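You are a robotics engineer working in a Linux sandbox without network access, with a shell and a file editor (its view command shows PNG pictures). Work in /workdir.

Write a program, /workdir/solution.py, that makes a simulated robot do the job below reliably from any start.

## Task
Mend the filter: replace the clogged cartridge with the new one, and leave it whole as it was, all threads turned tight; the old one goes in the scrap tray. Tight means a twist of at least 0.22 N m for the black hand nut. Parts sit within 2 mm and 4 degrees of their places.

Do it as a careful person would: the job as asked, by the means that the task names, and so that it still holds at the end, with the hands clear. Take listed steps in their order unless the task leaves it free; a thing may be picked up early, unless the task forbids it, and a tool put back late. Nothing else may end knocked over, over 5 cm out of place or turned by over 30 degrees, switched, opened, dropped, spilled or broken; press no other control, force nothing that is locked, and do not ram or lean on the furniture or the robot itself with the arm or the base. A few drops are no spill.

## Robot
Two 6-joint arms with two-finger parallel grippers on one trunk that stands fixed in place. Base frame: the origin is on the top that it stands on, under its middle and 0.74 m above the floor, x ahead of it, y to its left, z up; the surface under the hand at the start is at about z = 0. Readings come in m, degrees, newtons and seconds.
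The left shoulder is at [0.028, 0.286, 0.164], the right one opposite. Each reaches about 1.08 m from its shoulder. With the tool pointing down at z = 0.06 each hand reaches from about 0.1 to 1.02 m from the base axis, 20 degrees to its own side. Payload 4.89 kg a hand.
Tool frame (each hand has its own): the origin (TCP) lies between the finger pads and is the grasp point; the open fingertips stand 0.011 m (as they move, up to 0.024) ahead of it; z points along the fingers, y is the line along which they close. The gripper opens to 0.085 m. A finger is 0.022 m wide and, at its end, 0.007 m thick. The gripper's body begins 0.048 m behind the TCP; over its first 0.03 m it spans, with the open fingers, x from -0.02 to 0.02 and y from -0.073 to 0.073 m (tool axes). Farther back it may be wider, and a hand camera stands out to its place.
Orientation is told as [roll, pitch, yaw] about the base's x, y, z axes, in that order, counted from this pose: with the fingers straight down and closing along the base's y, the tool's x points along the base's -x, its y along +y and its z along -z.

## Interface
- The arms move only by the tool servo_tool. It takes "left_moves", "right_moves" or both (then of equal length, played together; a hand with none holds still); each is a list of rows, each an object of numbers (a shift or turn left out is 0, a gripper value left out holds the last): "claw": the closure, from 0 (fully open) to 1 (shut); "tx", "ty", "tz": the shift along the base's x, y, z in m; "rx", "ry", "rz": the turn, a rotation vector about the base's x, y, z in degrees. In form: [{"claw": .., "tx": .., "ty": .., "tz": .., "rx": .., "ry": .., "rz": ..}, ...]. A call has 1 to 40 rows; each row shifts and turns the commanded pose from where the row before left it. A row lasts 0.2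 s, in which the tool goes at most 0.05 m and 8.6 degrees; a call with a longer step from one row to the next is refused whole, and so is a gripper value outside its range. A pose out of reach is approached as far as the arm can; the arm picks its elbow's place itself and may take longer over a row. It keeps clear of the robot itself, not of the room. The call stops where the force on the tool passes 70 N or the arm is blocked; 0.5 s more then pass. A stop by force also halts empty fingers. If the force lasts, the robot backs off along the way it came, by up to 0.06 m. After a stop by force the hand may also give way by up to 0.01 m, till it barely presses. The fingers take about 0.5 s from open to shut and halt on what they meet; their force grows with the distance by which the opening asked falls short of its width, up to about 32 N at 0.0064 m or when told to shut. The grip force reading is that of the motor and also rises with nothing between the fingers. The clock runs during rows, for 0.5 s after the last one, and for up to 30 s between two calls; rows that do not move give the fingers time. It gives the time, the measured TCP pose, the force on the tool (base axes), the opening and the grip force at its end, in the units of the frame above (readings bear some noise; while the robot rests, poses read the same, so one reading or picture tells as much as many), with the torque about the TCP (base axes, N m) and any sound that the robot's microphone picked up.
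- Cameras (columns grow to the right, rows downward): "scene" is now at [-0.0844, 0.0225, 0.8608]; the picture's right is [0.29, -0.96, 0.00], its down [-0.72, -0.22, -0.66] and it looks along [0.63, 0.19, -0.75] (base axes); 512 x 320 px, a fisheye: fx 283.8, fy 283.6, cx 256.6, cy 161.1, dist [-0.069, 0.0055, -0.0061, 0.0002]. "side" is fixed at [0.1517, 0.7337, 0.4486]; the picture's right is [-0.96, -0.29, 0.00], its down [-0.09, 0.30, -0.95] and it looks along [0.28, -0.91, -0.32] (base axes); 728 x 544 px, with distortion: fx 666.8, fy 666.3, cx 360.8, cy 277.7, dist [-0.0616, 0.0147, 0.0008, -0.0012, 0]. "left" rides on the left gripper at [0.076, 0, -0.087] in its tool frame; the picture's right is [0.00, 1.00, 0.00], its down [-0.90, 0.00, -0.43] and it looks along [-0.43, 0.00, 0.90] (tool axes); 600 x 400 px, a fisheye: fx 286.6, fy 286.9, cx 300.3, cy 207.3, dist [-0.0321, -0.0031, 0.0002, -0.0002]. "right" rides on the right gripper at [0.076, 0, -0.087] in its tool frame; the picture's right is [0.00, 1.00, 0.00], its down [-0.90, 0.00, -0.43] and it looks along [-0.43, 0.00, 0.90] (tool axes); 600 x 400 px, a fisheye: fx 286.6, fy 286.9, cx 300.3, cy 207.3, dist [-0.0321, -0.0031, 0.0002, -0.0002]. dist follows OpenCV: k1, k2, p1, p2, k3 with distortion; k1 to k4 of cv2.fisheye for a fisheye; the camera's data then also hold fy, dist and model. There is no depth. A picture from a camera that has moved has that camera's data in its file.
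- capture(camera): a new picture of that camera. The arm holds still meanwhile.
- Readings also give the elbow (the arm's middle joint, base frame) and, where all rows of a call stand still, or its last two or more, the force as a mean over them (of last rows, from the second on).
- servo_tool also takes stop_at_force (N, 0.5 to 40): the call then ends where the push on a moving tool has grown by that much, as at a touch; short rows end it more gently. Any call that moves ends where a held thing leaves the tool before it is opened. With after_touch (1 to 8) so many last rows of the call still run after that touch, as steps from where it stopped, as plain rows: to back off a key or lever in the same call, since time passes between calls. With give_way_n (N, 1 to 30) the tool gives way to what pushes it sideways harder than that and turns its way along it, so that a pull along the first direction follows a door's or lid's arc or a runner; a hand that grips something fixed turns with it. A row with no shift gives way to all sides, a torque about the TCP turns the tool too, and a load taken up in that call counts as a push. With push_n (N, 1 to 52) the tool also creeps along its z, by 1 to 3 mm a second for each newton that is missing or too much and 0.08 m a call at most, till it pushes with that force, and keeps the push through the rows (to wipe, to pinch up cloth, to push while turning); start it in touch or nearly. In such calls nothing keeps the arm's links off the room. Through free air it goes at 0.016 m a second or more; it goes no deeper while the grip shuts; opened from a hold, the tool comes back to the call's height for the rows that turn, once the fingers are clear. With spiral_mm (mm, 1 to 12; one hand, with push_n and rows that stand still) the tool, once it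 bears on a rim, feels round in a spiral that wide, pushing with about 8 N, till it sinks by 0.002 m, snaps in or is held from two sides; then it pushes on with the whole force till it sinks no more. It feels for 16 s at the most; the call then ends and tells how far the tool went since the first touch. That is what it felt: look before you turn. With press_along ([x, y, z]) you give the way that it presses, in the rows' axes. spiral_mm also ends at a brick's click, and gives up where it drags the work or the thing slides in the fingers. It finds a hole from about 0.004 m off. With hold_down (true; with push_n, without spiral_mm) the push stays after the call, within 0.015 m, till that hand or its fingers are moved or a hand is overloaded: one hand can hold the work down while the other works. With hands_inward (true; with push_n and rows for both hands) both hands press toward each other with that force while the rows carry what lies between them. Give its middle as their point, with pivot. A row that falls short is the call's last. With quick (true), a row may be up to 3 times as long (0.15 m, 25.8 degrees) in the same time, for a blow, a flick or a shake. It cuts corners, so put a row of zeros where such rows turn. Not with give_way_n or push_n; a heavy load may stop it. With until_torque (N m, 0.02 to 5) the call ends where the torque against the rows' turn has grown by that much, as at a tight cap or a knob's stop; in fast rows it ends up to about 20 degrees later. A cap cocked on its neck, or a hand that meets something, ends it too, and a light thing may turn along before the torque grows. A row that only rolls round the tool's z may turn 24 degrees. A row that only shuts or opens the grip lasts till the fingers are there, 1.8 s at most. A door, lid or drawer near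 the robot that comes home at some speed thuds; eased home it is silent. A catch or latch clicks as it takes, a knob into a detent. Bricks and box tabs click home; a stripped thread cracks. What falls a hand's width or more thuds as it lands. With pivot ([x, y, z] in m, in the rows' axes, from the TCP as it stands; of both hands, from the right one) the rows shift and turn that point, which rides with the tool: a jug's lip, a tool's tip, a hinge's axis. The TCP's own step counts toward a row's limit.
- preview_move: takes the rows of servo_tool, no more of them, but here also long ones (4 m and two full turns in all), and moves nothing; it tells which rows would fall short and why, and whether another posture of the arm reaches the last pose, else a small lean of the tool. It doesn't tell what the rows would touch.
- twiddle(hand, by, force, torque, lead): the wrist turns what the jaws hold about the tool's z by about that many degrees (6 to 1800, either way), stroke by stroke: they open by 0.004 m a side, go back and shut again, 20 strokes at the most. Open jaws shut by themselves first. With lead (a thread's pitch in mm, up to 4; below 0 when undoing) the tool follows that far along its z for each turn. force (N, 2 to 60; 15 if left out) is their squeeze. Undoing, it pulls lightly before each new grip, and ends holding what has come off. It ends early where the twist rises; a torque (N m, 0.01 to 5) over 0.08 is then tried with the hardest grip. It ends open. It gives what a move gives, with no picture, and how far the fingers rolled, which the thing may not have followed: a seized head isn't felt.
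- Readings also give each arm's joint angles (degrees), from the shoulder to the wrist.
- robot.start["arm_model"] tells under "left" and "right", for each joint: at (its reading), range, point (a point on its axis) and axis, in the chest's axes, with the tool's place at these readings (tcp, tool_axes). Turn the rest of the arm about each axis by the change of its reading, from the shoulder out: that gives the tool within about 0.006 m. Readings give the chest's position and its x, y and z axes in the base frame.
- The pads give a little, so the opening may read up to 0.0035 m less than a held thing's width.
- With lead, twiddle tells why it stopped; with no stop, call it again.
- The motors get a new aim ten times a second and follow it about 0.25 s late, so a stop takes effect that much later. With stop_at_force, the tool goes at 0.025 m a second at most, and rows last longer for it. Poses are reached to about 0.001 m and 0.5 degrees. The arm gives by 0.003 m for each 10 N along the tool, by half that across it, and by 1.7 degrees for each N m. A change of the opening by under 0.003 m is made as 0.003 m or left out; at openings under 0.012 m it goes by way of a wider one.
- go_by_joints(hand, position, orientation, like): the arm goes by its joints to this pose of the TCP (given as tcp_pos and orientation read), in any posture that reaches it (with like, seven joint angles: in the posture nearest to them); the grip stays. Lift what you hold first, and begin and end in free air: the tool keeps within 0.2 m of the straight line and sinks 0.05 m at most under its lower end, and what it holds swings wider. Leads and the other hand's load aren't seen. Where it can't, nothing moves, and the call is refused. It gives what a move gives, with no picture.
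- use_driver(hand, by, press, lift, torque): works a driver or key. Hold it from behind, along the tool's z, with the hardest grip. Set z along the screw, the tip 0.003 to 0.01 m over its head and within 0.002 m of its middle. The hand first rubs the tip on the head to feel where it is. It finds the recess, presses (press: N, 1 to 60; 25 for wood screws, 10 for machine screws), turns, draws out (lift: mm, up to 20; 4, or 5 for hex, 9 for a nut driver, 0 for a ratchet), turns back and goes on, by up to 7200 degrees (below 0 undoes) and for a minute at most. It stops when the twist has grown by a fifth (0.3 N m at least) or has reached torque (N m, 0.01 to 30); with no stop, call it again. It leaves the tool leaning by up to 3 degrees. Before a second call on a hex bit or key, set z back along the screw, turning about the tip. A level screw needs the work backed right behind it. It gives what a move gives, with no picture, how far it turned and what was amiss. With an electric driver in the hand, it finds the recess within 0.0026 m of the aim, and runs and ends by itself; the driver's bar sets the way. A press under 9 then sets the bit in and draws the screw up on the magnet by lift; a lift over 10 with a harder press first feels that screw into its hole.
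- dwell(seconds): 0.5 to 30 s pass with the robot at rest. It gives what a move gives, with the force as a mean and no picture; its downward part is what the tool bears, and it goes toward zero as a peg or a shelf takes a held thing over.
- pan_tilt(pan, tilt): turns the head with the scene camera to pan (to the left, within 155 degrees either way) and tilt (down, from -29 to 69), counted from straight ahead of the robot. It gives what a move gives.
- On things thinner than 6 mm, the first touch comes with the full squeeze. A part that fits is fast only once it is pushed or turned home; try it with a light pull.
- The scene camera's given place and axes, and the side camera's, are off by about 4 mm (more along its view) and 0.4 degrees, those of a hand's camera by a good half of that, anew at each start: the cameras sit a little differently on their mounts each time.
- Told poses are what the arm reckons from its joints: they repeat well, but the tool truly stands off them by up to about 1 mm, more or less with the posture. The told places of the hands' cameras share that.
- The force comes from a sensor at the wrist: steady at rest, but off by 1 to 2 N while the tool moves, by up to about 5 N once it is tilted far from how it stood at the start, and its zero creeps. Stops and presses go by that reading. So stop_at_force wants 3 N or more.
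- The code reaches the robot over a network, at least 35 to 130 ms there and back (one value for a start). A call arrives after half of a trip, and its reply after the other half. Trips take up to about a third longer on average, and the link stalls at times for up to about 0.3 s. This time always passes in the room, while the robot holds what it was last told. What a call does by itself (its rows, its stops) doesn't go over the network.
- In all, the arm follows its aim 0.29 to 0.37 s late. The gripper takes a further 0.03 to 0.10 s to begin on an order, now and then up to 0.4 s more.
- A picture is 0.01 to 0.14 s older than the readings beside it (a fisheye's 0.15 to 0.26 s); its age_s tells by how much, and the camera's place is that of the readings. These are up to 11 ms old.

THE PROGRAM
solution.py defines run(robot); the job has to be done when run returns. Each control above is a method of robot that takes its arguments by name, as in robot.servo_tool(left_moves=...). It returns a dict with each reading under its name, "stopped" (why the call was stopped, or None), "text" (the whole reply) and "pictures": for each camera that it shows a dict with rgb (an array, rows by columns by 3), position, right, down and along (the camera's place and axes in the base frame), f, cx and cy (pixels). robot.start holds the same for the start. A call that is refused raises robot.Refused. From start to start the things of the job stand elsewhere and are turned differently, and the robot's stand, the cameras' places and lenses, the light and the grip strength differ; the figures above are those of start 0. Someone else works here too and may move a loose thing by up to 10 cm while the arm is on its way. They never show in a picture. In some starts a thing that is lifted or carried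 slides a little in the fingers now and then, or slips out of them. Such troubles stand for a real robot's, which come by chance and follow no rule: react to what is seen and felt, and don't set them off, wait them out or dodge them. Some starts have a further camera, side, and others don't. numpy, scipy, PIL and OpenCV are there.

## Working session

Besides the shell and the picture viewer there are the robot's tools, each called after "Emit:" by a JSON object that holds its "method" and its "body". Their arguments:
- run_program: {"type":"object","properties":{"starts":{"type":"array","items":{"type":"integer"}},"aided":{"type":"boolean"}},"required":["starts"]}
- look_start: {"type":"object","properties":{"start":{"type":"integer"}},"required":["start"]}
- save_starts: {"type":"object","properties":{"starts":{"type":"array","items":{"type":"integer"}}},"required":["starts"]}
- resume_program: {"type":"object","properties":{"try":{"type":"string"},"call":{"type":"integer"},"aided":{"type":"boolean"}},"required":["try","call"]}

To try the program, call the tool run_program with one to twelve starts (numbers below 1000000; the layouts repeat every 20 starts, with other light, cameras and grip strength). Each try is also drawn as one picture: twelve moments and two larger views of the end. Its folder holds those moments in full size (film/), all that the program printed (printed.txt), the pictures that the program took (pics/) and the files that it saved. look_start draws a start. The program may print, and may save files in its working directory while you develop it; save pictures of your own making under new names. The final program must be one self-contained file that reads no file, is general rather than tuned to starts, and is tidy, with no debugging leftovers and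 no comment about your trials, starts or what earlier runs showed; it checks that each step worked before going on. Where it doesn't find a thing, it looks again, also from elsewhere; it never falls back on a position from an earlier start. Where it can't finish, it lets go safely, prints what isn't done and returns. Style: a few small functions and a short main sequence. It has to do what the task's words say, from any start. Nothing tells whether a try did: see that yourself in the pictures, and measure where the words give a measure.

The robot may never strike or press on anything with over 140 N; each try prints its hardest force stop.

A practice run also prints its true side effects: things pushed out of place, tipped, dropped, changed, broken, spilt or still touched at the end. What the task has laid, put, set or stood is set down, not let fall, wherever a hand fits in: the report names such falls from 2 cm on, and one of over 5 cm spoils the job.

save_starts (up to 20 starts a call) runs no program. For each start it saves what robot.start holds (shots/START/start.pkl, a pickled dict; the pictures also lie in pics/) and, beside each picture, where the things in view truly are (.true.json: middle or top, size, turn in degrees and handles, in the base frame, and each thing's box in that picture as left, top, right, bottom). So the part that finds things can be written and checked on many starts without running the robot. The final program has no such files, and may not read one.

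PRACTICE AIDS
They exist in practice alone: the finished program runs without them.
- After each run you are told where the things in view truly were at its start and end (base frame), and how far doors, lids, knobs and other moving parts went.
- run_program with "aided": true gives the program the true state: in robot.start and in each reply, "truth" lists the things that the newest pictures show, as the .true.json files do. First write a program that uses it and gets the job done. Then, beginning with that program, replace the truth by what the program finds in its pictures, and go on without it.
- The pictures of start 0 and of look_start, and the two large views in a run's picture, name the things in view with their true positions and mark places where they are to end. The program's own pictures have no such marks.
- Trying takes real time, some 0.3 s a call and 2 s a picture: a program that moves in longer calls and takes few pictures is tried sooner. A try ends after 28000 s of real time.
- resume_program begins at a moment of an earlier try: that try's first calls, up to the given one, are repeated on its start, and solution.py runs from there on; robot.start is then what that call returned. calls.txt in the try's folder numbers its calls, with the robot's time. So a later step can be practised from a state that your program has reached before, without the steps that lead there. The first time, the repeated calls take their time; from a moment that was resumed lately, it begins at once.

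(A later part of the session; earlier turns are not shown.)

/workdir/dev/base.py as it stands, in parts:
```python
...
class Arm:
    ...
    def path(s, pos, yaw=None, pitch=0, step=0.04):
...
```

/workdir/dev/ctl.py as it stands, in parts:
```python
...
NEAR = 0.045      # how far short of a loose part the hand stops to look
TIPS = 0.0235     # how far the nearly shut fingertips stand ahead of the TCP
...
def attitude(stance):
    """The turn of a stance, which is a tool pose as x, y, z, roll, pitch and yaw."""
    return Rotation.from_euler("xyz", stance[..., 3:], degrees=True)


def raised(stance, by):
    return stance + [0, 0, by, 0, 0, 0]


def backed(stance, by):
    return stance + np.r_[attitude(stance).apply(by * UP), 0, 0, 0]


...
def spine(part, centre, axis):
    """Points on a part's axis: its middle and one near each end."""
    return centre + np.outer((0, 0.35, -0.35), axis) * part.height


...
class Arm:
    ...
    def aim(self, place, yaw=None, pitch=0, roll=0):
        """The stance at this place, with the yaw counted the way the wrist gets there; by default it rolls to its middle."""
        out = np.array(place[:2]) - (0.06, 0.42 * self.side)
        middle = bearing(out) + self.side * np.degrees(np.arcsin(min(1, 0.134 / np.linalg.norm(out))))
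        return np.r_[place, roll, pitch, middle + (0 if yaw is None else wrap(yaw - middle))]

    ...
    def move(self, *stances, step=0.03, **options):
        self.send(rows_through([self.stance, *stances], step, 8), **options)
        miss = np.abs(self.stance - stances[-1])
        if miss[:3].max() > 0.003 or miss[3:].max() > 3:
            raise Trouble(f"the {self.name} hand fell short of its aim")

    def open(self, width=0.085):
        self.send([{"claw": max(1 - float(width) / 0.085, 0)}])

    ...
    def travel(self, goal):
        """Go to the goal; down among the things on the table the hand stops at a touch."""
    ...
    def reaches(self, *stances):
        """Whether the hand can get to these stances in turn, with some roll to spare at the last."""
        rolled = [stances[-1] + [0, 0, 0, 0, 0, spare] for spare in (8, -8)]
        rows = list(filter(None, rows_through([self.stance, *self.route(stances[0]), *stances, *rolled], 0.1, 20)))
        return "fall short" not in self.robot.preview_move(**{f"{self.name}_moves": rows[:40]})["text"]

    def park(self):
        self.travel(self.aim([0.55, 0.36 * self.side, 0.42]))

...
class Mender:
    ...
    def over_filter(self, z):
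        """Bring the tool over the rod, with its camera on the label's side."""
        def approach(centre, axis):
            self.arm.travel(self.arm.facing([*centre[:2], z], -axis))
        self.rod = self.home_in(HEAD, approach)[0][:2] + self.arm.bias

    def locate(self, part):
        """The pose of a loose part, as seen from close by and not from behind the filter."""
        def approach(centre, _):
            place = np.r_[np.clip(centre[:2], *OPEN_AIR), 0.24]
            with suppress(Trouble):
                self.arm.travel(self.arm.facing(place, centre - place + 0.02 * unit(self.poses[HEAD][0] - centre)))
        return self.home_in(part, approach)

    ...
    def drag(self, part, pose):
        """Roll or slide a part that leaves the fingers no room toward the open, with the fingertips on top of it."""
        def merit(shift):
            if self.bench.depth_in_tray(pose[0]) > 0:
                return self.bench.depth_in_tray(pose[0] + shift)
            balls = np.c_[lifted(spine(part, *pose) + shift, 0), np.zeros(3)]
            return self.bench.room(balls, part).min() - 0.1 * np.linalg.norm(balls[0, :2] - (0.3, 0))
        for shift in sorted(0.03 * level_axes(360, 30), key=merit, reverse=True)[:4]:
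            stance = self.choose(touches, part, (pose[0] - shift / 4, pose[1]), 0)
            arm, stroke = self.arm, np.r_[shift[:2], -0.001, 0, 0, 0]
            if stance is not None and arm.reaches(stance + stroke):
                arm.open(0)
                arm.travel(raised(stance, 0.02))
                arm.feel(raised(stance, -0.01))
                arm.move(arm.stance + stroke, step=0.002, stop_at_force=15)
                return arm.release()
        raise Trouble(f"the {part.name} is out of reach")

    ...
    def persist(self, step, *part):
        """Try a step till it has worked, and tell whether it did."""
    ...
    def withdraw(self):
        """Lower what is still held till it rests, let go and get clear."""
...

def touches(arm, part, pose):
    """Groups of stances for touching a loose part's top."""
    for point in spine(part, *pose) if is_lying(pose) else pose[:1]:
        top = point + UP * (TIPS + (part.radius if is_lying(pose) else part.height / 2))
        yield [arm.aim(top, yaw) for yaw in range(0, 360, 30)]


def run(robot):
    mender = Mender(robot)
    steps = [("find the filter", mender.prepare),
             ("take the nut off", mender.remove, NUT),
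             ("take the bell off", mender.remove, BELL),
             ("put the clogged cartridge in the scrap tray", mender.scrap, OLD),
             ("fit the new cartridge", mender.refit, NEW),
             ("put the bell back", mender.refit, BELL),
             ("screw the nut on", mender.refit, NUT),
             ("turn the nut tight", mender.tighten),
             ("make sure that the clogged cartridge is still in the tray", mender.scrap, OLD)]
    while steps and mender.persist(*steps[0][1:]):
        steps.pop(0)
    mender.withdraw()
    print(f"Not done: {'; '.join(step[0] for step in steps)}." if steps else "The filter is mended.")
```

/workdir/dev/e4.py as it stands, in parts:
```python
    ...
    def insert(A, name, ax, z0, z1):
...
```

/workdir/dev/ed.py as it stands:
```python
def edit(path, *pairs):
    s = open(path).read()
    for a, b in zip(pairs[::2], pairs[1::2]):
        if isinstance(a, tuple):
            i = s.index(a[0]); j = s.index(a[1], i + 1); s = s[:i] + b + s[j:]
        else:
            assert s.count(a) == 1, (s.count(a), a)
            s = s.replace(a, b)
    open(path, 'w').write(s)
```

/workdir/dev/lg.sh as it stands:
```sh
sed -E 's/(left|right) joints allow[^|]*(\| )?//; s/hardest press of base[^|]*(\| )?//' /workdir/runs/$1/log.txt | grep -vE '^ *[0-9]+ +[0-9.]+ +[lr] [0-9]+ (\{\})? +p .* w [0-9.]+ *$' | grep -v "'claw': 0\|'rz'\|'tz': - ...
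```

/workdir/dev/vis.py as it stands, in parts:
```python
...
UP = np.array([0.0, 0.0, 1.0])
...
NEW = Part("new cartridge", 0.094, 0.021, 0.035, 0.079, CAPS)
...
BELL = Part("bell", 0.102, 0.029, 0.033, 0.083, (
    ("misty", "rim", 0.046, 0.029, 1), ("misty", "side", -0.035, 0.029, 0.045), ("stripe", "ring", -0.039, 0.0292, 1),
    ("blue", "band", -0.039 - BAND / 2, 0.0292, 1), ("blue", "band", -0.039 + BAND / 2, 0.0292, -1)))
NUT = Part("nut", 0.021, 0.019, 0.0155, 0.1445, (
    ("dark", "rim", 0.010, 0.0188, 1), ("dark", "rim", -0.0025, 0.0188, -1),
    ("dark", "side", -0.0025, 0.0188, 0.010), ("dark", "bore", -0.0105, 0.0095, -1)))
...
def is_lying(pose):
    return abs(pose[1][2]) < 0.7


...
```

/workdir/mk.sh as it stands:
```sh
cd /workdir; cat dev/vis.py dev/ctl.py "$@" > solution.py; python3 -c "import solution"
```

```bash
cd /workdir && cat > /tmp/e1.py <<'EOF'
import sys; sys.path.insert(0, 'dev')
from ed import edit
edit('dev/ctl.py',
('def touches(arm, part, pose):', 'def run(robot):'),
'''def touches(arm, part, pose):
    """Groups of stances for touching a loose part's top. A leaning hand, which touches with the corners
    of its fingertips, reaches nearer to the robot's feet."""
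    tops = spine(part, *pose) + part.radius * UP if is_lying(pose) else [pose[0] + part.height / 2 * UP]
    for pitch, corner in ((0, 0), (30, 0.01), (55, 0.01)):
        for top in tops:
            yield [arm.aim(top - attitude(arm.aim(top, yaw, pitch)).apply([corner, 0, -TIPS]), yaw, pitch) for yaw in range(0, 360, 30)]


''',
'''            if stance is not None and arm.reaches(stance + stroke):
                arm.open(0)
                arm.travel(raised(stance, 0.02))
''',
'''            if stance is not None and arm.reaches(backed(stance, NEAR), stance, stance + stroke):
                arm.open(0)
                arm.travel(backed(stance, NEAR))
                arm.move(raised(stance, 0.02), step=0.005, stop_at_force=6)
''')
EOF
python3 /tmp/e1.py
cat > dev/x_res.py <<'EOF'

def _run(robot):
    m = Mender(robot)
    m.mounted -= {NUT, BELL}
    m.arm.open(); m.idle.park()
    m.over_filter(0.26); m.locate(NEW); m.locate(NUT)
    print(m.persist(m.remove, BELL))
    m.withdraw()
EOF
sh mk.sh dev/hooks.py dev/x_res.py; sed -n '150,165p' runs/038_start2005/calls.txt | cut -c1-200
```

```text
150 274.3 s servo_tool
151 275.8 s servo_tool
152 277.1 s servo_tool
153 279.5 s servo_tool
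154 280.4 s servo_tool
155 280.5 s capture
156 284.0 s servo_tool
157 284.9 s servo_tool
158 284.9 s capture
159 303.2 s servo_tool
160 304.1 s servo_tool
161 304.2 s capture
162 304.4 s preview_move
163 304.5 s preview_move
164 304.5 s preview_move
165 304.6 s preview_move
```

Emit:
{"method": "resume_program", "body": {"try": "runs/038_start2005", "call": 161, "aided": true}}

```text
start 2005: the program ran to its end; ended at 554 s after 129 calls; force stops 0; side effects: none; picture: runs/040_start2005/film.png
truly, at the start (base frame, m): water filter head middle [0.332, 0.096, 0.076], turned -83.0 degrees; new cartridge middle [0.141, 0.197, 0.021], turned -12.0 degrees; clear filter bell middle [0.332, 0.096, 0.083], turned -83.0 degrees; black hand nut middle [0.332, 0.096, 0.144], turned -83.0 degrees; clogged cartridge middle [0.332, 0.096, 0.079], turned -83.0 degrees; scrap tray top [0.345, -0.083, 0.003], turned -95.0 degrees; water filter leaflet middle [0.608, 0.137, 0.133], turned -92.0 degrees; scrap tray middle [0.345, -0.083, 0.015], turned -95.0 degrees; small green board middle [0.34, 0.31, 0.005], turned -90.0 degrees
truly, at the end (base frame, m): water filter head middle [0.332, 0.096, 0.076], turned -83.0 degrees; new cartridge middle [0.141, 0.197, 0.021], turned -12.0 degrees; clear filter bell middle [0.201, -0.062, 0.051], turned 180.0 degrees; black hand nut middle [0.32, -0.239, 0.011], turned -139.0 degrees; clogged cartridge middle [0.332, 0.095, 0.079], turned -83.0 degrees; scrap tray top [0.346, -0.083, 0.003], turned -95.0 degrees; tall coffee glass middle [0.485, -0.52, 0.066], turned -90.0 degrees; water filter leaflet middle [0.608, 0.137, 0.133], turned -92.0 degrees; glass holder middle [0.39, -0.497, 0.035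], turned -90.0 degrees
True
```

```bash
cd /workdir && sh dev/lg.sh 040_start2005; ls runs/040_start2005
```

```text
 2 306.7 > over_filter
 2 306.7 > survey
 8 316.8 leaflet 0 None
 8 316.8 match filter head 0.90 [331.9 90.8 10.0] ax (-174, 0) ERR [ -0.1 -5.2 -66.0] tilt 0
 8 316.8 match filter head 0.68 [235.8 80.7 10.0] ax (6, 0) ERR [-96.2 -15.3 -66.0] tilt 0
 8 316.8 match filter head 0.71 [334.5 84.3 10.0] ax (178, 0) ERR [ 2.5 -11.7 -66.0] tilt 0
 8 316.8 match filter head 0.47 [ 174.8 -315.4 10.0] ax (171, 0) ERR [-157.2 -411.4 -66.0] tilt 0
 8 316.8 search filter head 3 1.7s
 11 322.4 match label 0.99 [332.9 92.8 10.0] ax (-173, 0) ERR [ 0.9 -3.2 -66.0] tilt 0
 14 325.2 match label 0.99 [333.1 92.7 10.0] ax (-173, 0) ERR [ 1.1 -3.3 -66.0] tilt 0
 14 325.2 > locate new cartridge
 14 325.2 > survey
 20 333.2 leaflet 0 None
 20 333.2 match new cartridge 0.16 [21.9 86.9 50.9] ERR [-119.1 -110.1 29.9] tilt 90
 20 333.2 match new cartridge 0.10 [ 19.4 -98.5 51.0] ERR [-121.6 -295.5 30.0] tilt 90
 20 333.2 match new cartridge 0.10 [ 19.2 259.4 51.1] ERR [-121.8 62.4 30.1] tilt 90
 20 333.2 match new cartridge 0.22 [ 45.6 -277.7 50.7] ERR [ -95.4 -474.7 29.7] tilt 90
 20 333.2 match new cartridge 0.83 [140.5 193.2 21.8] ax (78, 0) ERR [-0.5 -3.8 0.8] tilt 90
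 20 333.2 match new cartridge 0.34 [ 84.5 -282.3 24.4] ax (168, 1) ERR [ -56.5 -479.3 3.4] tilt 90
 20 333.2 match new cartridge 0.33 [ 78.4 -301.2 23.6] ax (5, 1) ERR [ -62.6 -498.2 2.6] tilt 90
 20 333.2 match new cartridge 0.74 [145.1 191.5 21.2] ax (73, -1) ERR [ 4.1 -5.5 0.2] tilt 90
 20 333.2 match new cartridge 0.68 [141.0 195.0 28.5] ax (77, 13) ERR [ 0.0 -2.0 7.5] tilt 90
 20 333.2 match new cartridge 0.34 [138.0 190.4 39.9] ax (-105, 21) ERR [-3.0 -6.6 18.9] tilt 90
 20 333.2 match new cartridge 0.38 [ 85.9 -276.2 38.1] ax (-14, 16) ERR [ -55.1 -473.2 17.1] tilt 90
 20 333.2 match new cartridge 0.42 [235.2 73.7 33.0] ax (7, 17) ERR [ 94.2 -123.3 12.0] tilt 90
 20 333.2 search new cartridge 2 6.4s
 23 347.5 match new cartridge 0.88 [138.8 197.4 23.3] ax (77, 0) ERR [-2.2 0.4 2.3] tilt 90
 26 350.2 match new cartridge 0.86 [139.0 197.5 23.7] ax (76, 0) ERR [-2.0 0.5 2.7] tilt 90
 26 350.2 > locate nut
 26 350.2 > survey
 32 362.1 leaflet 0 None
 32 362.1 match nut 0.99 [ 319.2 -242.7 14.9] ERR [-0.8 -3.7 3.9] tilt 0
 32 362.1 match nut 0.40 [ 396.4 -440.8 11.5] ERR [ 76.4 -201.8 0.5] tilt 0
 32 362.1 match nut 0.73 [ 315.3 -228.2 15.0] ERR [-4.7 10.8 4.0] tilt 0
 32 362.1 match nut 0.57 [360.4 9.3 17.7] ERR [ 40.4 248.3 6.7] tilt 0
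 32 362.1 match nut 0.00 [ 319.5 -243.0 21.0] ax (0, -90) ERR [-0.5 -4.0 10.0] tilt 0
 32 362.1 match nut 0.00 [ 377.1 -447.9 17.5] ax (0, -90) ERR [ 57.1 -208.9 6.5] tilt 0
 32 362.1 match nut 0.00 [389.6 175.7 10.1] ax (0, -90) ERR [ 69.6 414.7 -0.9] tilt 0
 32 362.1 match nut 0.00 [ 399.2 -442.4 12.7] ax (0, -90) ERR [ 79.2 -203.4 1.7] tilt 0
 32 362.1 match nut 0.69 [ 321.3 -244.7 18.2] ax (135, 3) ERR [ 1.3 -5.7 7.2] tilt 0
 32 362.1 match nut 0.62 [ 315.0 -242.0 18.6] ax (-10, -3) ERR [-5.0 -3.0 7.6] tilt 0
 32 362.1 match nut 0.61 [ 320.4 -242.7 18.6] ax (171, 2) ERR [ 0.4 -3.7 7.6] tilt 0
 32 362.1 match nut 0.70 [ 318.1 -242.0 22.9] ax (94, 2) ERR [-1.9 -3.0 11.9] tilt 0
 32 362.1 search nut 2 12.2s
 35 379.6 match nut 0.99 [ 317.1 -239.4 16.1] ERR [-2.9 -0.4 5.1] tilt 0
 38 382.4 match nut 0.99 [ 317.1 -239.2 16.5] ERR [-2.9 -0.2 5.5] tilt 0
 38 382.4 > remove bell
 38 382.4 > stand_up bell
 38 382.4 > locate bell
 38 382.4 > survey
 44 391.8 leaflet 0 None
 44 391.8 match bell 0.54 [ 232.4 -450.3 53.7] ERR [ 75.4 -146.3 24.7] tilt 90
 44 391.8 match bell 0.45 [301.5 53.3 57.4] ERR [144.5 357.3 28.4] tilt 90
 44 391.8 match bell 0.34 [275.8 240.8 55.3] ERR [118.8 544.8 26.3] tilt 90
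 44 391.8 match bell 0.46 [355.7 51.2 51.5] ERR [198.7 355.2 22.5] tilt 90
 44 391.8 match bell 0.53 [146.0 161.4 54.7] ax (0, -90) ERR [-11.0 465.4 25.7] tilt 90
 44 391.8 match bell 0.35 [379.3 75.3 55.8] ax (0, -90) ERR [222.3 379.3 26.8] tilt 90
 44 391.8 match bell 0.35 [278.9 244.3 57.8] ax (0, -90) ERR [121.9 548.3 28.8] tilt 90
 44 391.8 match bell 0.47 [ 233.4 -458.1 56.4] ax (0, -90) ERR [ 76.4 -154.1 27.4] tilt 90
 44 391.8 match bell 0.70 [ 157.6 -307.9 33.2] ax (-25, 1) ERR [ 0.6 -3.9 4.2] tilt 90
 44 391.8 match bell 0.54 [ 257.8 -449.0 32.0] ax (-175, -2) ERR [ 100.8 -145.0 3.0] tilt 90
 44 391.8 match bell 0.55 [ 161.5 -309.5 33.7] ax (154, 1) ERR [ 4.5 -5.5 4.7] tilt 90
 44 391.8 match bell 0.49 [ 256.7 -447.8 31.4] ax (11, 0) ERR [ 99.7 -143.8 2.4] tilt 90
 44 391.8 search bell 6 15.3s
 47 413.0 match bell 0.72 [ 157.2 -302.8 35.4] ax (-26, -1) ERR [0.2 1.2 6.4] tilt 90
 50 415.8 match bell 0.79 [ 156.6 -298.7 40.0] ax (-30, -6) ERR [-0.4 5.3 11.0] tilt 90
 53 418.6 match bell 0.82 [ 156.1 -298.5 40.5] ax (-31, -9) ERR [-0.9 5.5 11.5] tilt 90
 54 418.6 preview: (row 4: the arm would meet the other arm; short by 0.015 m and 8.0 deg
   ... 4 previews
 57 418.6 > change_arms
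 58 425.1 > drag bell
 59 425.1 preview: (row 7: the arm would meet the robot's body; short by 0.073 m and 16.0
   ... 10 previews
 71 427.8 r 1 {'claw': 1.0} p [ 550.1 -360.1 419.6] [0.0, 0.2, -8.8] F [-0.2, 0.3, 0.1] w 0.0 
 73 436.9 r 16 saf6 p [ 203.7 -311.0 120.4] [0.0, 30.1, 29.9] F [0.2, -0.4, 1.2] w 0.0 
 74 438.8 r 6 saf6 p [ 185.3 -321.8 102.0] [0.6, 29.9, 30.7] F [1.0, 0.7, 1.5] w 0.0 
 75 441.3 r 12 saf4 p [ 185.5 -322.0 83.1] [0.1, 30.2, 29.9] F [-0.2, -0.5, 2.7] w 0.0 TOUCH
 76 445.2 r 16 saf15 p [ 199.7 -296.1 82.1] [0.1, 30.2, 29.9] F [0.2, 0.1, 3.6] w 0.0 
 79 449.5 > locate bell
 82 456.4 match bell 0.15 [ 158.8 -296.1 34.7] ax (-35, -8) ERR [-36.2 -54.1 5.7] tilt 90
 82 456.4 > survey
 88 466.7 leaflet 0 [0.608, 0.137, 0.133]
 88 466.7 match bell 0.47 [297.9 53.4 53.2] ERR [102.9 295.4 24.2] tilt 90
 88 466.7 match bell 0.48 [ 229.3 -447.0 54.6] ERR [ 34.3 -205.0 25.6] tilt 90
 88 466.7 match bell 0.41 [ 172.5 -220.9 52.6] ERR [-22.5 21.1 23.6] tilt 90
 88 466.7 match bell 0.30 [274.9 240.9 55.0] ERR [ 79.9 482.9 26.0] tilt 90
 88 466.7 match bell 0.49 [ 177.7 -240.6 58.0] ax (0, -90) ERR [-17.3 1.4 29.0] tilt 90
 88 466.7 match bell 0.45 [ 229.5 -456.5 55.9] ax (0, -90) ERR [ 34.5 -214.5 26.9] tilt 90
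 88 466.7 match bell 0.39 [377.1 74.1 53.1] ax (0, -90) ERR [182.1 316.1 24.1] tilt 90
 88 466.7 match bell 0.29 [ 170.6 -189.4 55.0] ax (0, -90) ERR [-24.4 52.6 26.0] tilt 90
 88 466.7 match bell 0.94 [ 193.1 -245.6 32.3] ax (-29, 2) ERR [-1.9 -3.6 3.3] tilt 90
 88 466.7 match bell 0.54 [ 253.5 -448.7 31.1] ax (-180, 1) ERR [ 58.5 -206.7 2.1] tilt 90
 88 466.7 match bell 0.66 [ 195.9 -247.2 32.4] ax (150, -1) ERR [ 0.9 -5.2 3.4] tilt 90
 88 466.7 match bell 0.52 [ 264.2 -448.8 30.9] ax (1, 1) ERR [ 69.2 -206.8 1.9] tilt 90
 88 466.7 search bell 5 15.3s
 91 488.1 match bell 0.80 [ 197.2 -237.1 34.8] ax (-31, -1) ERR [2.2 4.9 5.8] tilt 90
 94 490.9 match bell 0.80 [ 197.0 -237.1 34.7] ax (-31, -2) ERR [2.0 4.9 5.7] tilt 90
 95 490.9 > take_up bell
 98 503.9 r 27 saf6 p [ 243.4 -265.9 62.7] [-0.1, 54.8, -31.1] F [-0.2, 1.4, -0.2] w 0.074 
 100 504.8 match bell 0.86 [ 195.0 -243.9 31.9] ax (-29, 0) ERR [ 0.0 -1.9 2.9] tilt 90
 102 509.2 r 9 saf6 p [ 210.4 -253.8 36.1] [-0.2, 54.8, -31.1] F [0.5, 1.2, 0.5] w 0.074 
 104 510.1 match bell 0.82 [ 195.1 -243.5 31.7] ax (-30, 0) ERR [ 0.1 -1.5 2.7] tilt 90
 105 512.0 r 1 {'claw': 1} p [ 210.5 -254.0 36.1] [-0.2, 54.8, -31.1] F [1.0, 1.0, -0.1] w 0.0576 
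 107 514.4 > set_down bell
 111 524.9 r 20 saf6 p [197.6 -56.2 100.1] [0.0, -35.2, -59.9] F [0.6, -1.2, 0.3] w 0.0576 
 113 525.8 hold bell [0.47, 0.52, 0.3, 0.33, 0.31, 0.62, 0.42, 0.32, 0.37, 0.36] [ -6.9 0.0 -17.6] [33.1 0.0] -> [ -6.8 -0.4 -19.2] [33.9 1.3] | [199.9 -61.2 80.6] ax [ 1.6 -0.3] ERR [-1.1 1.8 0.6] tilt 1
 115 530.2 r 14 saf4 p [197.1 -54.9 71.6] [1.2, -36.0, -60.1] F [0.6, -0.9, 1.6] w 0.0576 TOUCH
 118 533.8 > locate bell
 121 542.4 match bell 0.78 [204.8 -61.2 52.6] ERR [3.8 0.8 1.6] tilt 0
 124 545.2 match bell 0.87 [205.5 -61.6 53.9] ERR [4.5 0.4 2.9] tilt 0
 129 554.0 END
calls.txt
film
film.png
log.txt
looks.pkl
pics
printed.txt
solution.py
```

View /workdir/runs/040_start2005/film.png

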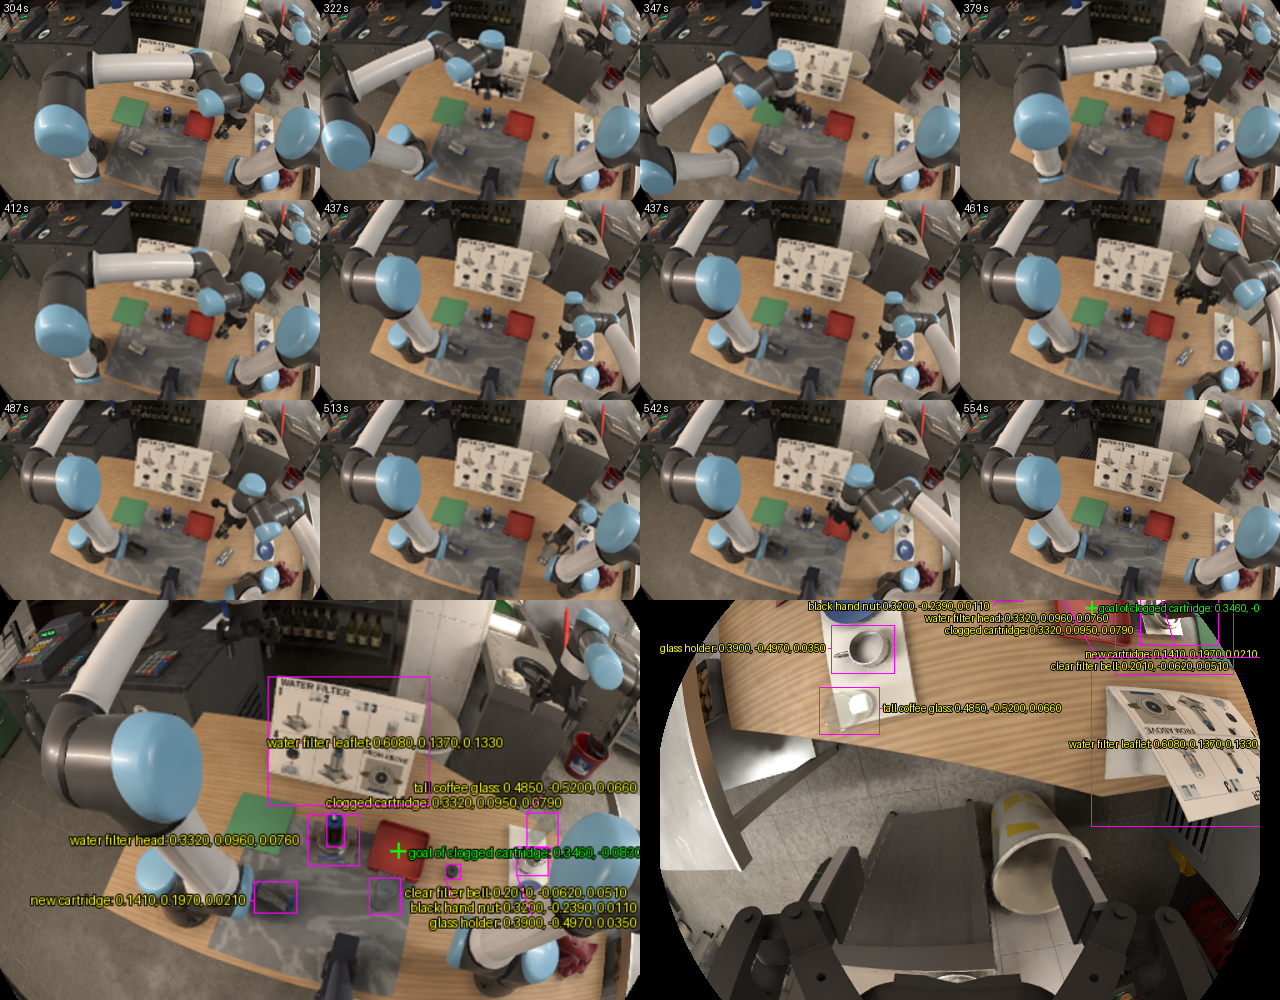

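```bash
cd /workdir && sh mk.sh && cp solution.py dev/final_041.py && cp dev/ctl.py dev/ctl_041.py && diff dev/final_037.py solution.py
```

```text
786c786
<             if stance is not None and arm.reaches(stance + stroke):
---
>             if stance is not None and arm.reaches(backed(stance, NEAR), stance, stance + stroke):
788c788,789
<                 arm.travel(raised(stance, 0.02))
---
>                 arm.travel(backed(stance, NEAR))
>                 arm.move(raised(stance, 0.02), step=0.005, stop_at_force=6)
1034,1037c1035,1040
<     """Groups of stances for touching a loose part's top."""
<     for point in spine(part, *pose) if is_lying(pose) else pose[:1]:
<         top = point + UP * (TIPS + (part.radius if is_lying(pose) else part.height / 2))
<         yield [arm.aim(top, yaw) for yaw in range(0, 360, 30)]
---
>     """Groups of stances for touching a loose part's top. A leaning hand, which touches with the corners
>     of its fingertips, reaches nearer to the robot's feet."""
>     tops = spine(part, *pose) + part.radius * UP if is_lying(pose) else [pose[0] + part.height / 2 * UP]
>     for pitch, corner in ((0, 0), (30, 0.01), (55, 0.01)):
>         for top in tops:
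>             yield [arm.aim(top - attitude(arm.aim(top, yaw, pitch)).apply([corner, 0, -TIPS]), yaw, pitch) for yaw in range(0, 360, 30)]
```

Emit:
{"method": "run_program", "body": {"starts": [2005]}}

```text
start 2005: the program ran to its end; ended at 821 s after 419 calls; force stops 0; side effects: none; picture: runs/041_start2005/film.png
truly, at the start (base frame, m): water filter head middle [0.332, 0.096, 0.076], turned -83.0 degrees; new cartridge middle [0.141, 0.197, 0.021], turned -12.0 degrees; clear filter bell middle [0.332, 0.096, 0.083], turned -83.0 degrees; black hand nut middle [0.332, 0.096, 0.144], turned -83.0 degrees; clogged cartridge middle [0.332, 0.096, 0.079], turned -83.0 degrees; scrap tray top [0.345, -0.083, 0.003], turned -95.0 degrees; water filter leaflet middle [0.608, 0.137, 0.133], turned -92.0 degrees; scrap tray middle [0.345, -0.083, 0.015], turned -95.0 degrees; small green board middle [0.34, 0.31, 0.005], turned -90.0 degrees
truly, at the end (base frame, m): water filter head middle [0.332, 0.097, 0.076], turned -82.0 degrees; new cartridge middle [0.332, 0.097, 0.079], turned 17.0 degrees; clear filter bell middle [0.331, 0.097, 0.083], turned 99.0 degrees; black hand nut middle [0.332, 0.097, 0.145], turned -7.0 degrees; clogged cartridge middle [0.343, -0.081, 0.051], turned -90.0 degrees; scrap tray top [0.345, -0.083, 0.003], turned -95.0 degrees; tall coffee glass middle [0.485, -0.52, 0.066], turned -90.0 degrees; water filter leaflet middle [0.608, 0.137, 0.133], turned -92.0 degrees; glass holder middle [0.39, -0.497, 0.035], turned -90.0 degrees
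The nut took a twist of 0.30 N m.
The filter is mended.
```

```bash
cd /workdir; cmp solution.py dev/final_041.py && echo same; cat runs/041_start2005/printed.txt; ls runs | grep '^033'; for d in runs/033_*; do echo $d; cat $d/printed.txt | cut -c1-100; done
```

```text
same
The nut took a twist of 0.30 N m.
The filter is mended.
033_start143
033_start145
033_start149
033_start158
033_start161
033_start162
033_start167
033_start168
033_start172
033_start174
runs/033_start143
DROP nut
Setback: the nut slipped out of the fingers.
DROP clogged cartridge
Setback: the clogged cartridge slipped out of the fingers.
DROP new cartridge
Setback: the new cartridge slipped out of the fingers.
DROP bell
Setback: the bell slipped out of the fingers.
Setback: the fingers missed the bell.
Setback: the bell is no longer under the hand.
Setback: the fingers missed the bell.
Setback: the right hand fell short of its aim.
Setback: the fingers missed the bell.
Setback: the fingers missed the bell.
Setback: the left hand fell short of its aim.
Setback: the bell slipped out of the fingers.
Setback: the nut has not yet shown that it is tight.
The nut took a twist of 0.33 N m.
Setback: the right hand fell short of its aim.
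Setback: the right hand fell short of its aim.
Setback: there is no place for the clogged cartridge.
Setback: the right hand fell short of its aim.
Setback: the right hand fell short of its aim.
Setback: there is no place for the clogged cartridge.
Setback: there is no place for the clogged cartridge.
Setback: there is no place for the clogged cartridge.
Setback: there is no place for the clogged cartridge.
Setback: there is no place for the clogged cartridge.
Not done: make sure that the clogged cartridge is still in the tray.
runs/033_start145
DROP nut
Setback: the nut slipped out of the fingers.
DROP bell
Setback: the bell slipped out of the fingers.
DROP clogged cartridge
Setback: the clogged cartridge slipped out of the fingers.
DROP new cartridge
Setback: the new cartridge slipped out of the fingers.
The nut took a twist of 0.32 N m.
The filter is mended.
runs/033_start149
DROP bell
Setback: the bell slipped out of the fingers.
DROP clogged cartridge
Setback: the clogged cartridge slipped out of the fingers.
DROP new cartridge
Setback: the new cartridge slipped out of the fingers.
DROP nut
Setback: the nut slipped out of the fingers.
Setback: the nut has not yet shown that it is tight.
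Setback: the nut has not yet shown that it is tight.
The nut took a twist of 0.34 N m.
The filter is mended.
runs/033_start158
DROP bell
Setback: the bell slipped out of the fingers.
DROP clogged cartridge
Setback: the clogged cartridge slipped out of the fingers.
DROP new cartridge
Setback: the new cartridge slipped out of the fingers.
DROP nut
Setback: the nut slipped out of the fingers.
The nut took a twist of 0.35 N m.
The filter is mended.
runs/033_start161
DROP clogged cartridge
Setback: the clogged cartridge slipped out of the fingers.
Setback: the clogged cartridge does not stand.
Setback: the clogged cartridge does not stand.
DROP new cartridge
Setback: the new cartridge slipped out of the fingers.
DROP bell
Setback: the bell slipped out of the fingers.
DROP nut
Setback: the nut slipped out of the fingers.
Setback: the nut has not yet shown that it is tight.
Setback: the nut has not yet shown that it is tight.
Setback: the nut has not yet shown that it is tight.
The nut took a twist of 0.30 N m.
The filter is mended.
runs/033_start162
DROP bell
Setback: the bell slipped out of the fingers.
DROP clogged cartridge
Setback: the clogged cartridge slipped out of the fingers.
DROP new cartridge
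Setback: the new cartridge slipped out of the fingers.
Setback: the new cartridge slipped out of the fingers.
DROP nut
Setback: the nut slipped out of the fingers.
The nut took a twist of 0.32 N m.
The filter is mended.
runs/033_start167
DROP bell
Setback: the bell slipped out of the fingers.
Setback: the bell slipped out of the fingers.
DROP clogged cartridge
Setback: the clogged cartridge slipped out of the fingers.
Setback: the bell is no longer under the hand.
DROP nut
Setback: the nut slipped out of the fingers.
Setback: the nut has not yet shown that it is tight.
The nut took a twist of 0.34 N m.
The filter is mended.
runs/033_start168
DROP clogged cartridge
Setback: the clogged cartridge slipped out of the fingers.
DROP new cartridge
Setback: the new cartridge slipped out of the fingers.
Setback: the new cartridge slipped out of the fingers.
DROP bell
Setback: the bell slipped out of the fingers.
Setback: the bell slipped out of the fingers.
DROP nut
Setback: the nut slipped out of the fingers.
Setback: the nut is not on the filter.
Setback: the nut has not yet shown that it is tight.
The nut took a twist of 0.31 N m.
The filter is mended.
runs/033_start172
DROP clogged cartridge
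Setback: the clogged cartridge slipped out of the fingers.
DROP new cartridge
Setback: the new cartridge slipped out of the fingers.
DROP bell
Setback: the bell slipped out of the fingers.
DROP nut
Setback: the nut slipped out of the fingers.
Setback: the nut has not yet shown that it is tight.
Setback: the nut has not yet shown that it is tight.
The nut took a twist of 0.30 N m.
The filter is mended.
runs/033_start174
DROP clogged cartridge
Setback: the clogged cartridge slipped out of the fingers.
DROP new cartridge
Setback: the new cartridge slipped out of the fingers.
Setback: the new cartridge slipped out of the fingers.
DROP bell
Setback: the bell slipped out of the fingers.
Setback: the nut has not yet shown that it is tight.
The nut took a twist of 0.32 N m.
The filter is mended.
```

Emit:
{"method": "run_program", "body": {"starts": [3010,3011,3012,3013,3014,3015,3016,3017,3018,3019]}}

```text
start 3010: the program ran to its end; ended at 789 s after 432 calls; force stops 0; side effects: none; picture: runs/042_start3010/film.png
truly, at the start (base frame, m): water filter head middle [0.395, 0.056, 0.076], turned -62.0 degrees; new cartridge middle [0.205, 0.255, 0.02], turned -91.0 degrees; clear filter bell middle [0.395, 0.056, 0.083], turned -62.0 degrees; black hand nut middle [0.395, 0.056, 0.144], turned -62.0 degrees; clogged cartridge middle [0.395, 0.056, 0.079], turned -62.0 degrees; scrap tray top [0.349, -0.196, 0.003], turned -102.0 degrees; water filter leaflet middle [0.6, 0.156, 0.133], turned -88.0 degrees; small green board middle [0.365, 0.266, 0.005], turned -90.0 degrees; scrap tray middle [0.349, -0.196, 0.015], turned -102.0 degrees
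truly, at the end (base frame, m): water filter head middle [0.395, 0.056, 0.076], turned -62.0 degrees; new cartridge middle [0.394, 0.056, 0.079], turned 43.0 degrees; clear filter bell middle [0.394, 0.056, 0.083], turned -31.0 degrees; black hand nut middle [0.395, 0.056, 0.145], turned -139.0 degrees; clogged cartridge middle [0.347, -0.197, 0.051], turned -59.0 degrees; scrap tray top [0.349, -0.196, 0.003], turned -102.0 degrees; water filter leaflet middle [0.6, 0.156, 0.133], turned -88.0 degrees; tall coffee glass middle [0.485, -0.57, 0.066], turned -90.0 degrees
Setback: the nut has not yet shown that it is tight.
The nut took a twist of 0.33 N m.
The filter is mended.

start 3011: the program ran to its end; ended at 709 s after 366 calls; force stops 0; side effects: none; picture: runs/042_start3011/film.png
truly, at the start (base frame, m): water filter head middle [0.352, 0.073, 0.076], turned -73.0 degrees; new cartridge middle [0.289, 0.292, 0.057], turned 24.0 degrees; clear filter bell middle [0.352, 0.073, 0.083], turned -73.0 degrees; black hand nut middle [0.352, 0.073, 0.144], turned -73.0 degrees; clogged cartridge middle [0.352, 0.073, 0.079], turned -73.0 degrees; scrap tray top [0.327, -0.144, 0.003], turned -112.0 degrees; water filter leaflet middle [0.544, 0.189, 0.133], turned -89.0 degrees; small green board middle [0.291, 0.33, 0.005], turned -107.0 degrees; scrap tray middle [0.327, -0.144, 0.015], turned -112.0 degrees
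truly, at the end (base frame, m): water filter head middle [0.352, 0.073, 0.076], turned -73.0 degrees; new cartridge middle [0.352, 0.072, 0.079], turned -49.0 degrees; clear filter bell middle [0.352, 0.072, 0.083], turned 166.0 degrees; black hand nut middle [0.352, 0.073, 0.145], turned 102.0 degrees; clogged cartridge middle [0.325, -0.144, 0.051], turned -60.0 degrees; scrap tray top [0.327, -0.144, 0.003], turned -112.0 degrees; water filter leaflet middle [0.544, 0.189, 0.133], turned -89.0 degrees; tall coffee glass middle [0.435, -0.52, 0.066], turned -90.0 degrees
The nut took a twist of 0.30 N m.
The filter is mended.

start 3012: the program ran to its end; ended at 1044 s after 548 calls; force stops 0; side effects: none; picture: runs/042_start3012/film.png
truly, at the start (base frame, m): water filter head middle [0.35, -0.048, 0.076], turned -111.0 degrees; new cartridge middle [0.241, 0.215, 0.057], turned -167.0 degrees; clear filter bell middle [0.35, -0.048, 0.083], turned -111.0 degrees; black hand nut middle [0.35, -0.048, 0.144], turned -111.0 degrees; clogged cartridge middle [0.35, -0.048, 0.079], turned -111.0 degrees; scrap tray top [0.317, -0.247, 0.003], turned -82.0 degrees; water filter leaflet middle [0.553, 0.056, 0.133], turned -86.0 degrees; small green board middle [0.319, 0.228, 0.005], turned -104.0 degrees; scrap tray middle [0.317, -0.247, 0.015], turned -82.0 degrees
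truly, at the end (base frame, m): 
Setback: the nut slipped out of the fingers.
Setback: the new cartridge slipped out of the fingers.
Setback: the bell slipped out of the fingers.
The nut took a twist of 0.32 N m.
The filter is mended.

start 3013: the program ran to its end; ended at 726 s after 363 calls; force stops 0; side effects: none; picture: runs/042_start3013/film.png
truly, at the start (base frame, m): water filter head middle [0.19, 0.033, 0.076], turned -96.0 degrees; new cartridge middle [0.371, 0.191, 0.057], turned 32.0 degrees; clear filter bell middle [0.19, 0.033, 0.083], turned -96.0 degrees; black hand nut middle [0.19, 0.033, 0.144], turned -96.0 degrees; clogged cartridge middle [0.19, 0.033, 0.079], turned -96.0 degrees; scrap tray top [0.333, -0.181, 0.003], turned -103.0 degrees; water filter leaflet middle [0.559, 0.087, 0.133], turned -86.0 degrees; scrap tray middle [0.333, -0.181, 0.015], turned -103.0 degrees
truly, at the end (base frame, m): water filter head middle [0.19, 0.033, 0.076], turned -94.0 degrees; new cartridge middle [0.19, 0.033, 0.079], turned -52.0 degrees; clear filter bell middle [0.19, 0.033, 0.083], turned 92.0 degrees; black hand nut middle [0.19, 0.033, 0.145], turned 58.0 degrees; clogged cartridge middle [0.333, -0.178, 0.051], turned -90.0 degrees; scrap tray top [0.333, -0.181, 0.003], turned -103.0 degrees; water filter leaflet middle [0.559, 0.087, 0.133], turned -86.0 degrees; tall coffee glass middle [0.435, -0.57, 0.066], turned -90.0 degrees
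The nut took a twist of 0.30 N m.
The filter is mended.

start 3014: the program ran to its end; ended at 771 s after 392 calls; force stops 0; side effects: none; picture: runs/042_start3014/film.png
truly, at the start (base frame, m): water filter head middle [0.339, -0.053, 0.076], turned -67.0 degrees; new cartridge middle [0.284, 0.135, 0.057], turned -38.0 degrees; clear filter bell middle [0.339, -0.053, 0.083], turned -67.0 degrees; black hand nut middle [0.339, -0.053, 0.144], turned -67.0 degrees; clogged cartridge middle [0.339, -0.053, 0.079], turned -67.0 degrees; scrap tray top [0.338, -0.28, 0.003], turned -76.0 degrees; water filter leaflet middle [0.606, -0.032, 0.133], turned -91.0 degrees; small green board middle [0.354, 0.156, 0.005], turned -89.0 degrees; tall coffee glass middle [0.485, -0.67, 0.066], turned -90.0 degrees
truly, at the end (base frame, m): water filter head middle [0.338, -0.052, 0.076], turned -66.0 degrees; new cartridge middle [0.338, -0.053, 0.079], turned 76.0 degrees; clear filter bell middle [0.338, -0.052, 0.083], turned 114.0 degrees; black hand nut middle [0.338, -0.052, 0.145], turned 79.0 degrees; clogged cartridge middle [0.337, -0.28, 0.051], turned -60.0 degrees; scrap tray top [0.338, -0.28, 0.003], turned -76.0 degrees
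Setback: the nut has not yet shown that it is tight.
Setback: the nut has not yet shown that it is tight.
The nut took a twist of 0.36 N m.
The filter is mended.

start 3015: the program ran to its end; ended at 697 s after 357 calls; force stops 0; side effects: none; picture: runs/042_start3015/film.png
truly, at the start (base frame, m): water filter head middle [0.238, 0.026, 0.076], turned -106.0 degrees; new cartridge middle [0.275, 0.244, 0.057], turned -152.0 degrees; clear filter bell middle [0.238, 0.026, 0.083], turned -106.0 degrees; black hand nut middle [0.238, 0.026, 0.144], turned -106.0 degrees; clogged cartridge middle [0.238, 0.026, 0.079], turned -106.0 degrees; scrap tray top [0.349, -0.176, 0.003], turned -110.0 degrees; water filter leaflet middle [0.599, 0.094, 0.133], turned -89.0 degrees; scrap tray middle [0.349, -0.176, 0.015], turned -110.0 degrees; small green board middle [0.328, 0.253, 0.005], turned -67.0 degrees
truly, at the end (base frame, m): water filter head middle [0.239, 0.026, 0.076], turned -106.0 degrees; new cartridge middle [0.239, 0.026, 0.079], turned 101.0 degrees; clear filter bell middle [0.239, 0.026, 0.083], turned 74.0 degrees; black hand nut middle [0.239, 0.026, 0.145], turned 29.0 degrees; clogged cartridge middle [0.349, -0.175, 0.051], turned -91.0 degrees; scrap tray top [0.349, -0.176, 0.003], turned -110.0 degrees; tall coffee glass middle [0.485, -0.57, 0.066], turned -90.0 degrees; water filter leaflet middle [0.599, 0.094, 0.133], turned -89.0 degrees
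The nut took a twist of 0.31 N m.
The filter is mended.

start 3016: the program ran to its end; ended at 751 s after 392 calls; force stops 0; side effects: none; picture: runs/042_start3016/film.png
truly, at the start (base frame, m): water filter head middle [0.334, 0.105, 0.076], turned -59.0 degrees; new cartridge middle [0.329, 0.267, 0.057], turned 68.0 degrees; clear filter bell middle [0.334, 0.105, 0.083], turned -59.0 degrees; black hand nut middle [0.334, 0.105, 0.144], turned -59.0 degrees; clogged cartridge middle [0.334, 0.105, 0.079], turned -59.0 degrees; scrap tray top [0.333, -0.152, 0.003], turned -102.0 degrees; water filter leaflet middle [0.555, 0.097, 0.133], turned -93.0 degrees; scrap tray middle [0.333, -0.152, 0.015], turned -102.0 degrees; small green board middle [0.29, 0.293, 0.005], turned -90.0 degrees
truly, at the end (base frame, m): water filter head middle [0.334, 0.105, 0.076], turned -59.0 degrees; new cartridge middle [0.334, 0.106, 0.079], turned 9.0 degrees; clear filter bell middle [0.333, 0.106, 0.083], turned 152.0 degrees; black hand nut middle [0.334, 0.105, 0.145], turned 117.0 degrees; clogged cartridge middle [0.332, -0.151, 0.051], turned -59.0 degrees; scrap tray top [0.333, -0.152, 0.003], turned -102.0 degrees; tall coffee glass middle [0.435, -0.52, 0.066], turned -90.0 degrees; water filter leaflet middle [0.555, 0.097, 0.133], turned -93.0 degrees
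Setback: the nut has not yet shown that it is tight.
The nut took a twist of 0.40 N m.
The filter is mended.

start 3017: the program ran to its end; ended at 752 s after 388 calls; force stops 0; side effects: none; picture: runs/042_start3017/film.png
truly, at the start (base frame, m): water filter head middle [0.287, 0.049, 0.076], turned -64.0 degrees; new cartridge middle [0.386, 0.204, 0.057], turned -155.0 degrees; clear filter bell middle [0.287, 0.049, 0.083], turned -64.0 degrees; black hand nut middle [0.287, 0.049, 0.144], turned -64.0 degrees; clogged cartridge middle [0.287, 0.049, 0.079], turned -64.0 degrees; scrap tray top [0.343, -0.174, 0.003], turned -62.0 degrees; scrap tray middle [0.343, -0.174, 0.015], turned -62.0 degrees; water filter leaflet middle [0.616, 0.132, 0.133], turned -93.0 degrees; small green board middle [0.335, 0.243, 0.005], turned -96.0 degrees
truly, at the end (base frame, m): water filter head middle [0.287, 0.049, 0.076], turned -64.0 degrees; new cartridge middle [0.287, 0.049, 0.079], turned 141.0 degrees; clear filter bell middle [0.287, 0.049, 0.083], turned 176.0 degrees; black hand nut middle [0.287, 0.049, 0.145], turned 123.0 degrees; clogged cartridge middle [0.342, -0.175, 0.051], turned -59.0 degrees; scrap tray top [0.343, -0.174, 0.003], turned -62.0 degrees; water filter leaflet middle [0.616, 0.132, 0.133], turned -93.0 degrees; tall coffee glass middle [0.485, -0.57, 0.066], turned -90.0 degrees
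Setback: the nut is no longer under the hand.
The nut took a twist of 0.30 N m.
The filter is mended.

start 3018: the program ran to its end; ended at 759 s after 386 calls; force stops 0; side effects: none; picture: runs/042_start3018/film.png
truly, at the start (base frame, m): water filter head middle [0.144, -0.033, 0.076], turned -58.0 degrees; new cartridge middle [0.344, 0.158, 0.057], turned -109.0 degrees; clear filter bell middle [0.144, -0.033, 0.083], turned -58.0 degrees; black hand nut middle [0.144, -0.033, 0.144], turned -58.0 degrees; clogged cartridge middle [0.144, -0.033, 0.079], turned -58.0 degrees; scrap tray top [0.333, -0.239, 0.003], turned -88.0 degrees; water filter leaflet middle [0.545, 0.046, 0.133], turned -90.0 degrees; small green board middle [0.301, 0.191, 0.005], turned -106.0 degrees; tall coffee glass middle [0.435, -0.62, 0.066], turned -90.0 degrees; scrap tray middle [0.333, -0.239, 0.015], turned -88.0 degrees; glass holder middle [0.34, -0.597, 0.035], turned -90.0 degrees
truly, at the end (base frame, m): water filter head middle [0.144, -0.033, 0.076], turned -57.0 degrees; new cartridge middle [0.144, -0.033, 0.079], turned 75.0 degrees; clear filter bell middle [0.144, -0.033, 0.083], turned -175.0 degrees; black hand nut middle [0.144, -0.033, 0.145], turned 34.0 degrees; clogged cartridge middle [0.332, -0.24, 0.051], turned -65.0 degrees; scrap tray top [0.333, -0.239, 0.003], turned -88.0 degrees
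Setback: the nut has not yet shown that it is tight.
The nut took a twist of 0.32 N m.
The filter is mended.

start 3019: the program ran to its end; ended at 736 s after 363 calls; force stops 0; side effects: none; picture: runs/042_start3019/film.png
truly, at the start (base frame, m): water filter head middle [0.239, 0.051, 0.076], turned -109.0 degrees; new cartridge middle [0.397, 0.263, 0.057], turned -119.0 degrees; clear filter bell middle [0.239, 0.051, 0.083], turned -109.0 degrees; black hand nut middle [0.239, 0.051, 0.144], turned -109.0 degrees; clogged cartridge middle [0.239, 0.051, 0.079], turned -109.0 degrees; scrap tray top [0.369, -0.19, 0.003], turned -83.0 degrees; water filter leaflet middle [0.61, 0.182, 0.133], turned -90.0 degrees; scrap tray middle [0.369, -0.19, 0.015], turned -83.0 degrees; small green board middle [0.385, 0.274, 0.005], turned -92.0 degrees
truly, at the end (base frame, m): water filter head middle [0.239, 0.051, 0.076], turned -109.0 degrees; new cartridge middle [0.238, 0.052, 0.079], turned 132.0 degrees; clear filter bell middle [0.238, 0.051, 0.083], turned 71.0 degrees; black hand nut middle [0.239, 0.051, 0.145], turned 54.0 degrees; clogged cartridge middle [0.368, -0.191, 0.051], turned -90.0 degrees; scrap tray top [0.369, -0.19, 0.003], turned -83.0 degrees; water filter leaflet middle [0.61, 0.182, 0.133], turned -90.0 degrees; tall coffee glass middle [0.485, -0.57, 0.066], turned -90.0 degrees
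The nut took a twist of 0.33 N m.
The filter is mended.
```

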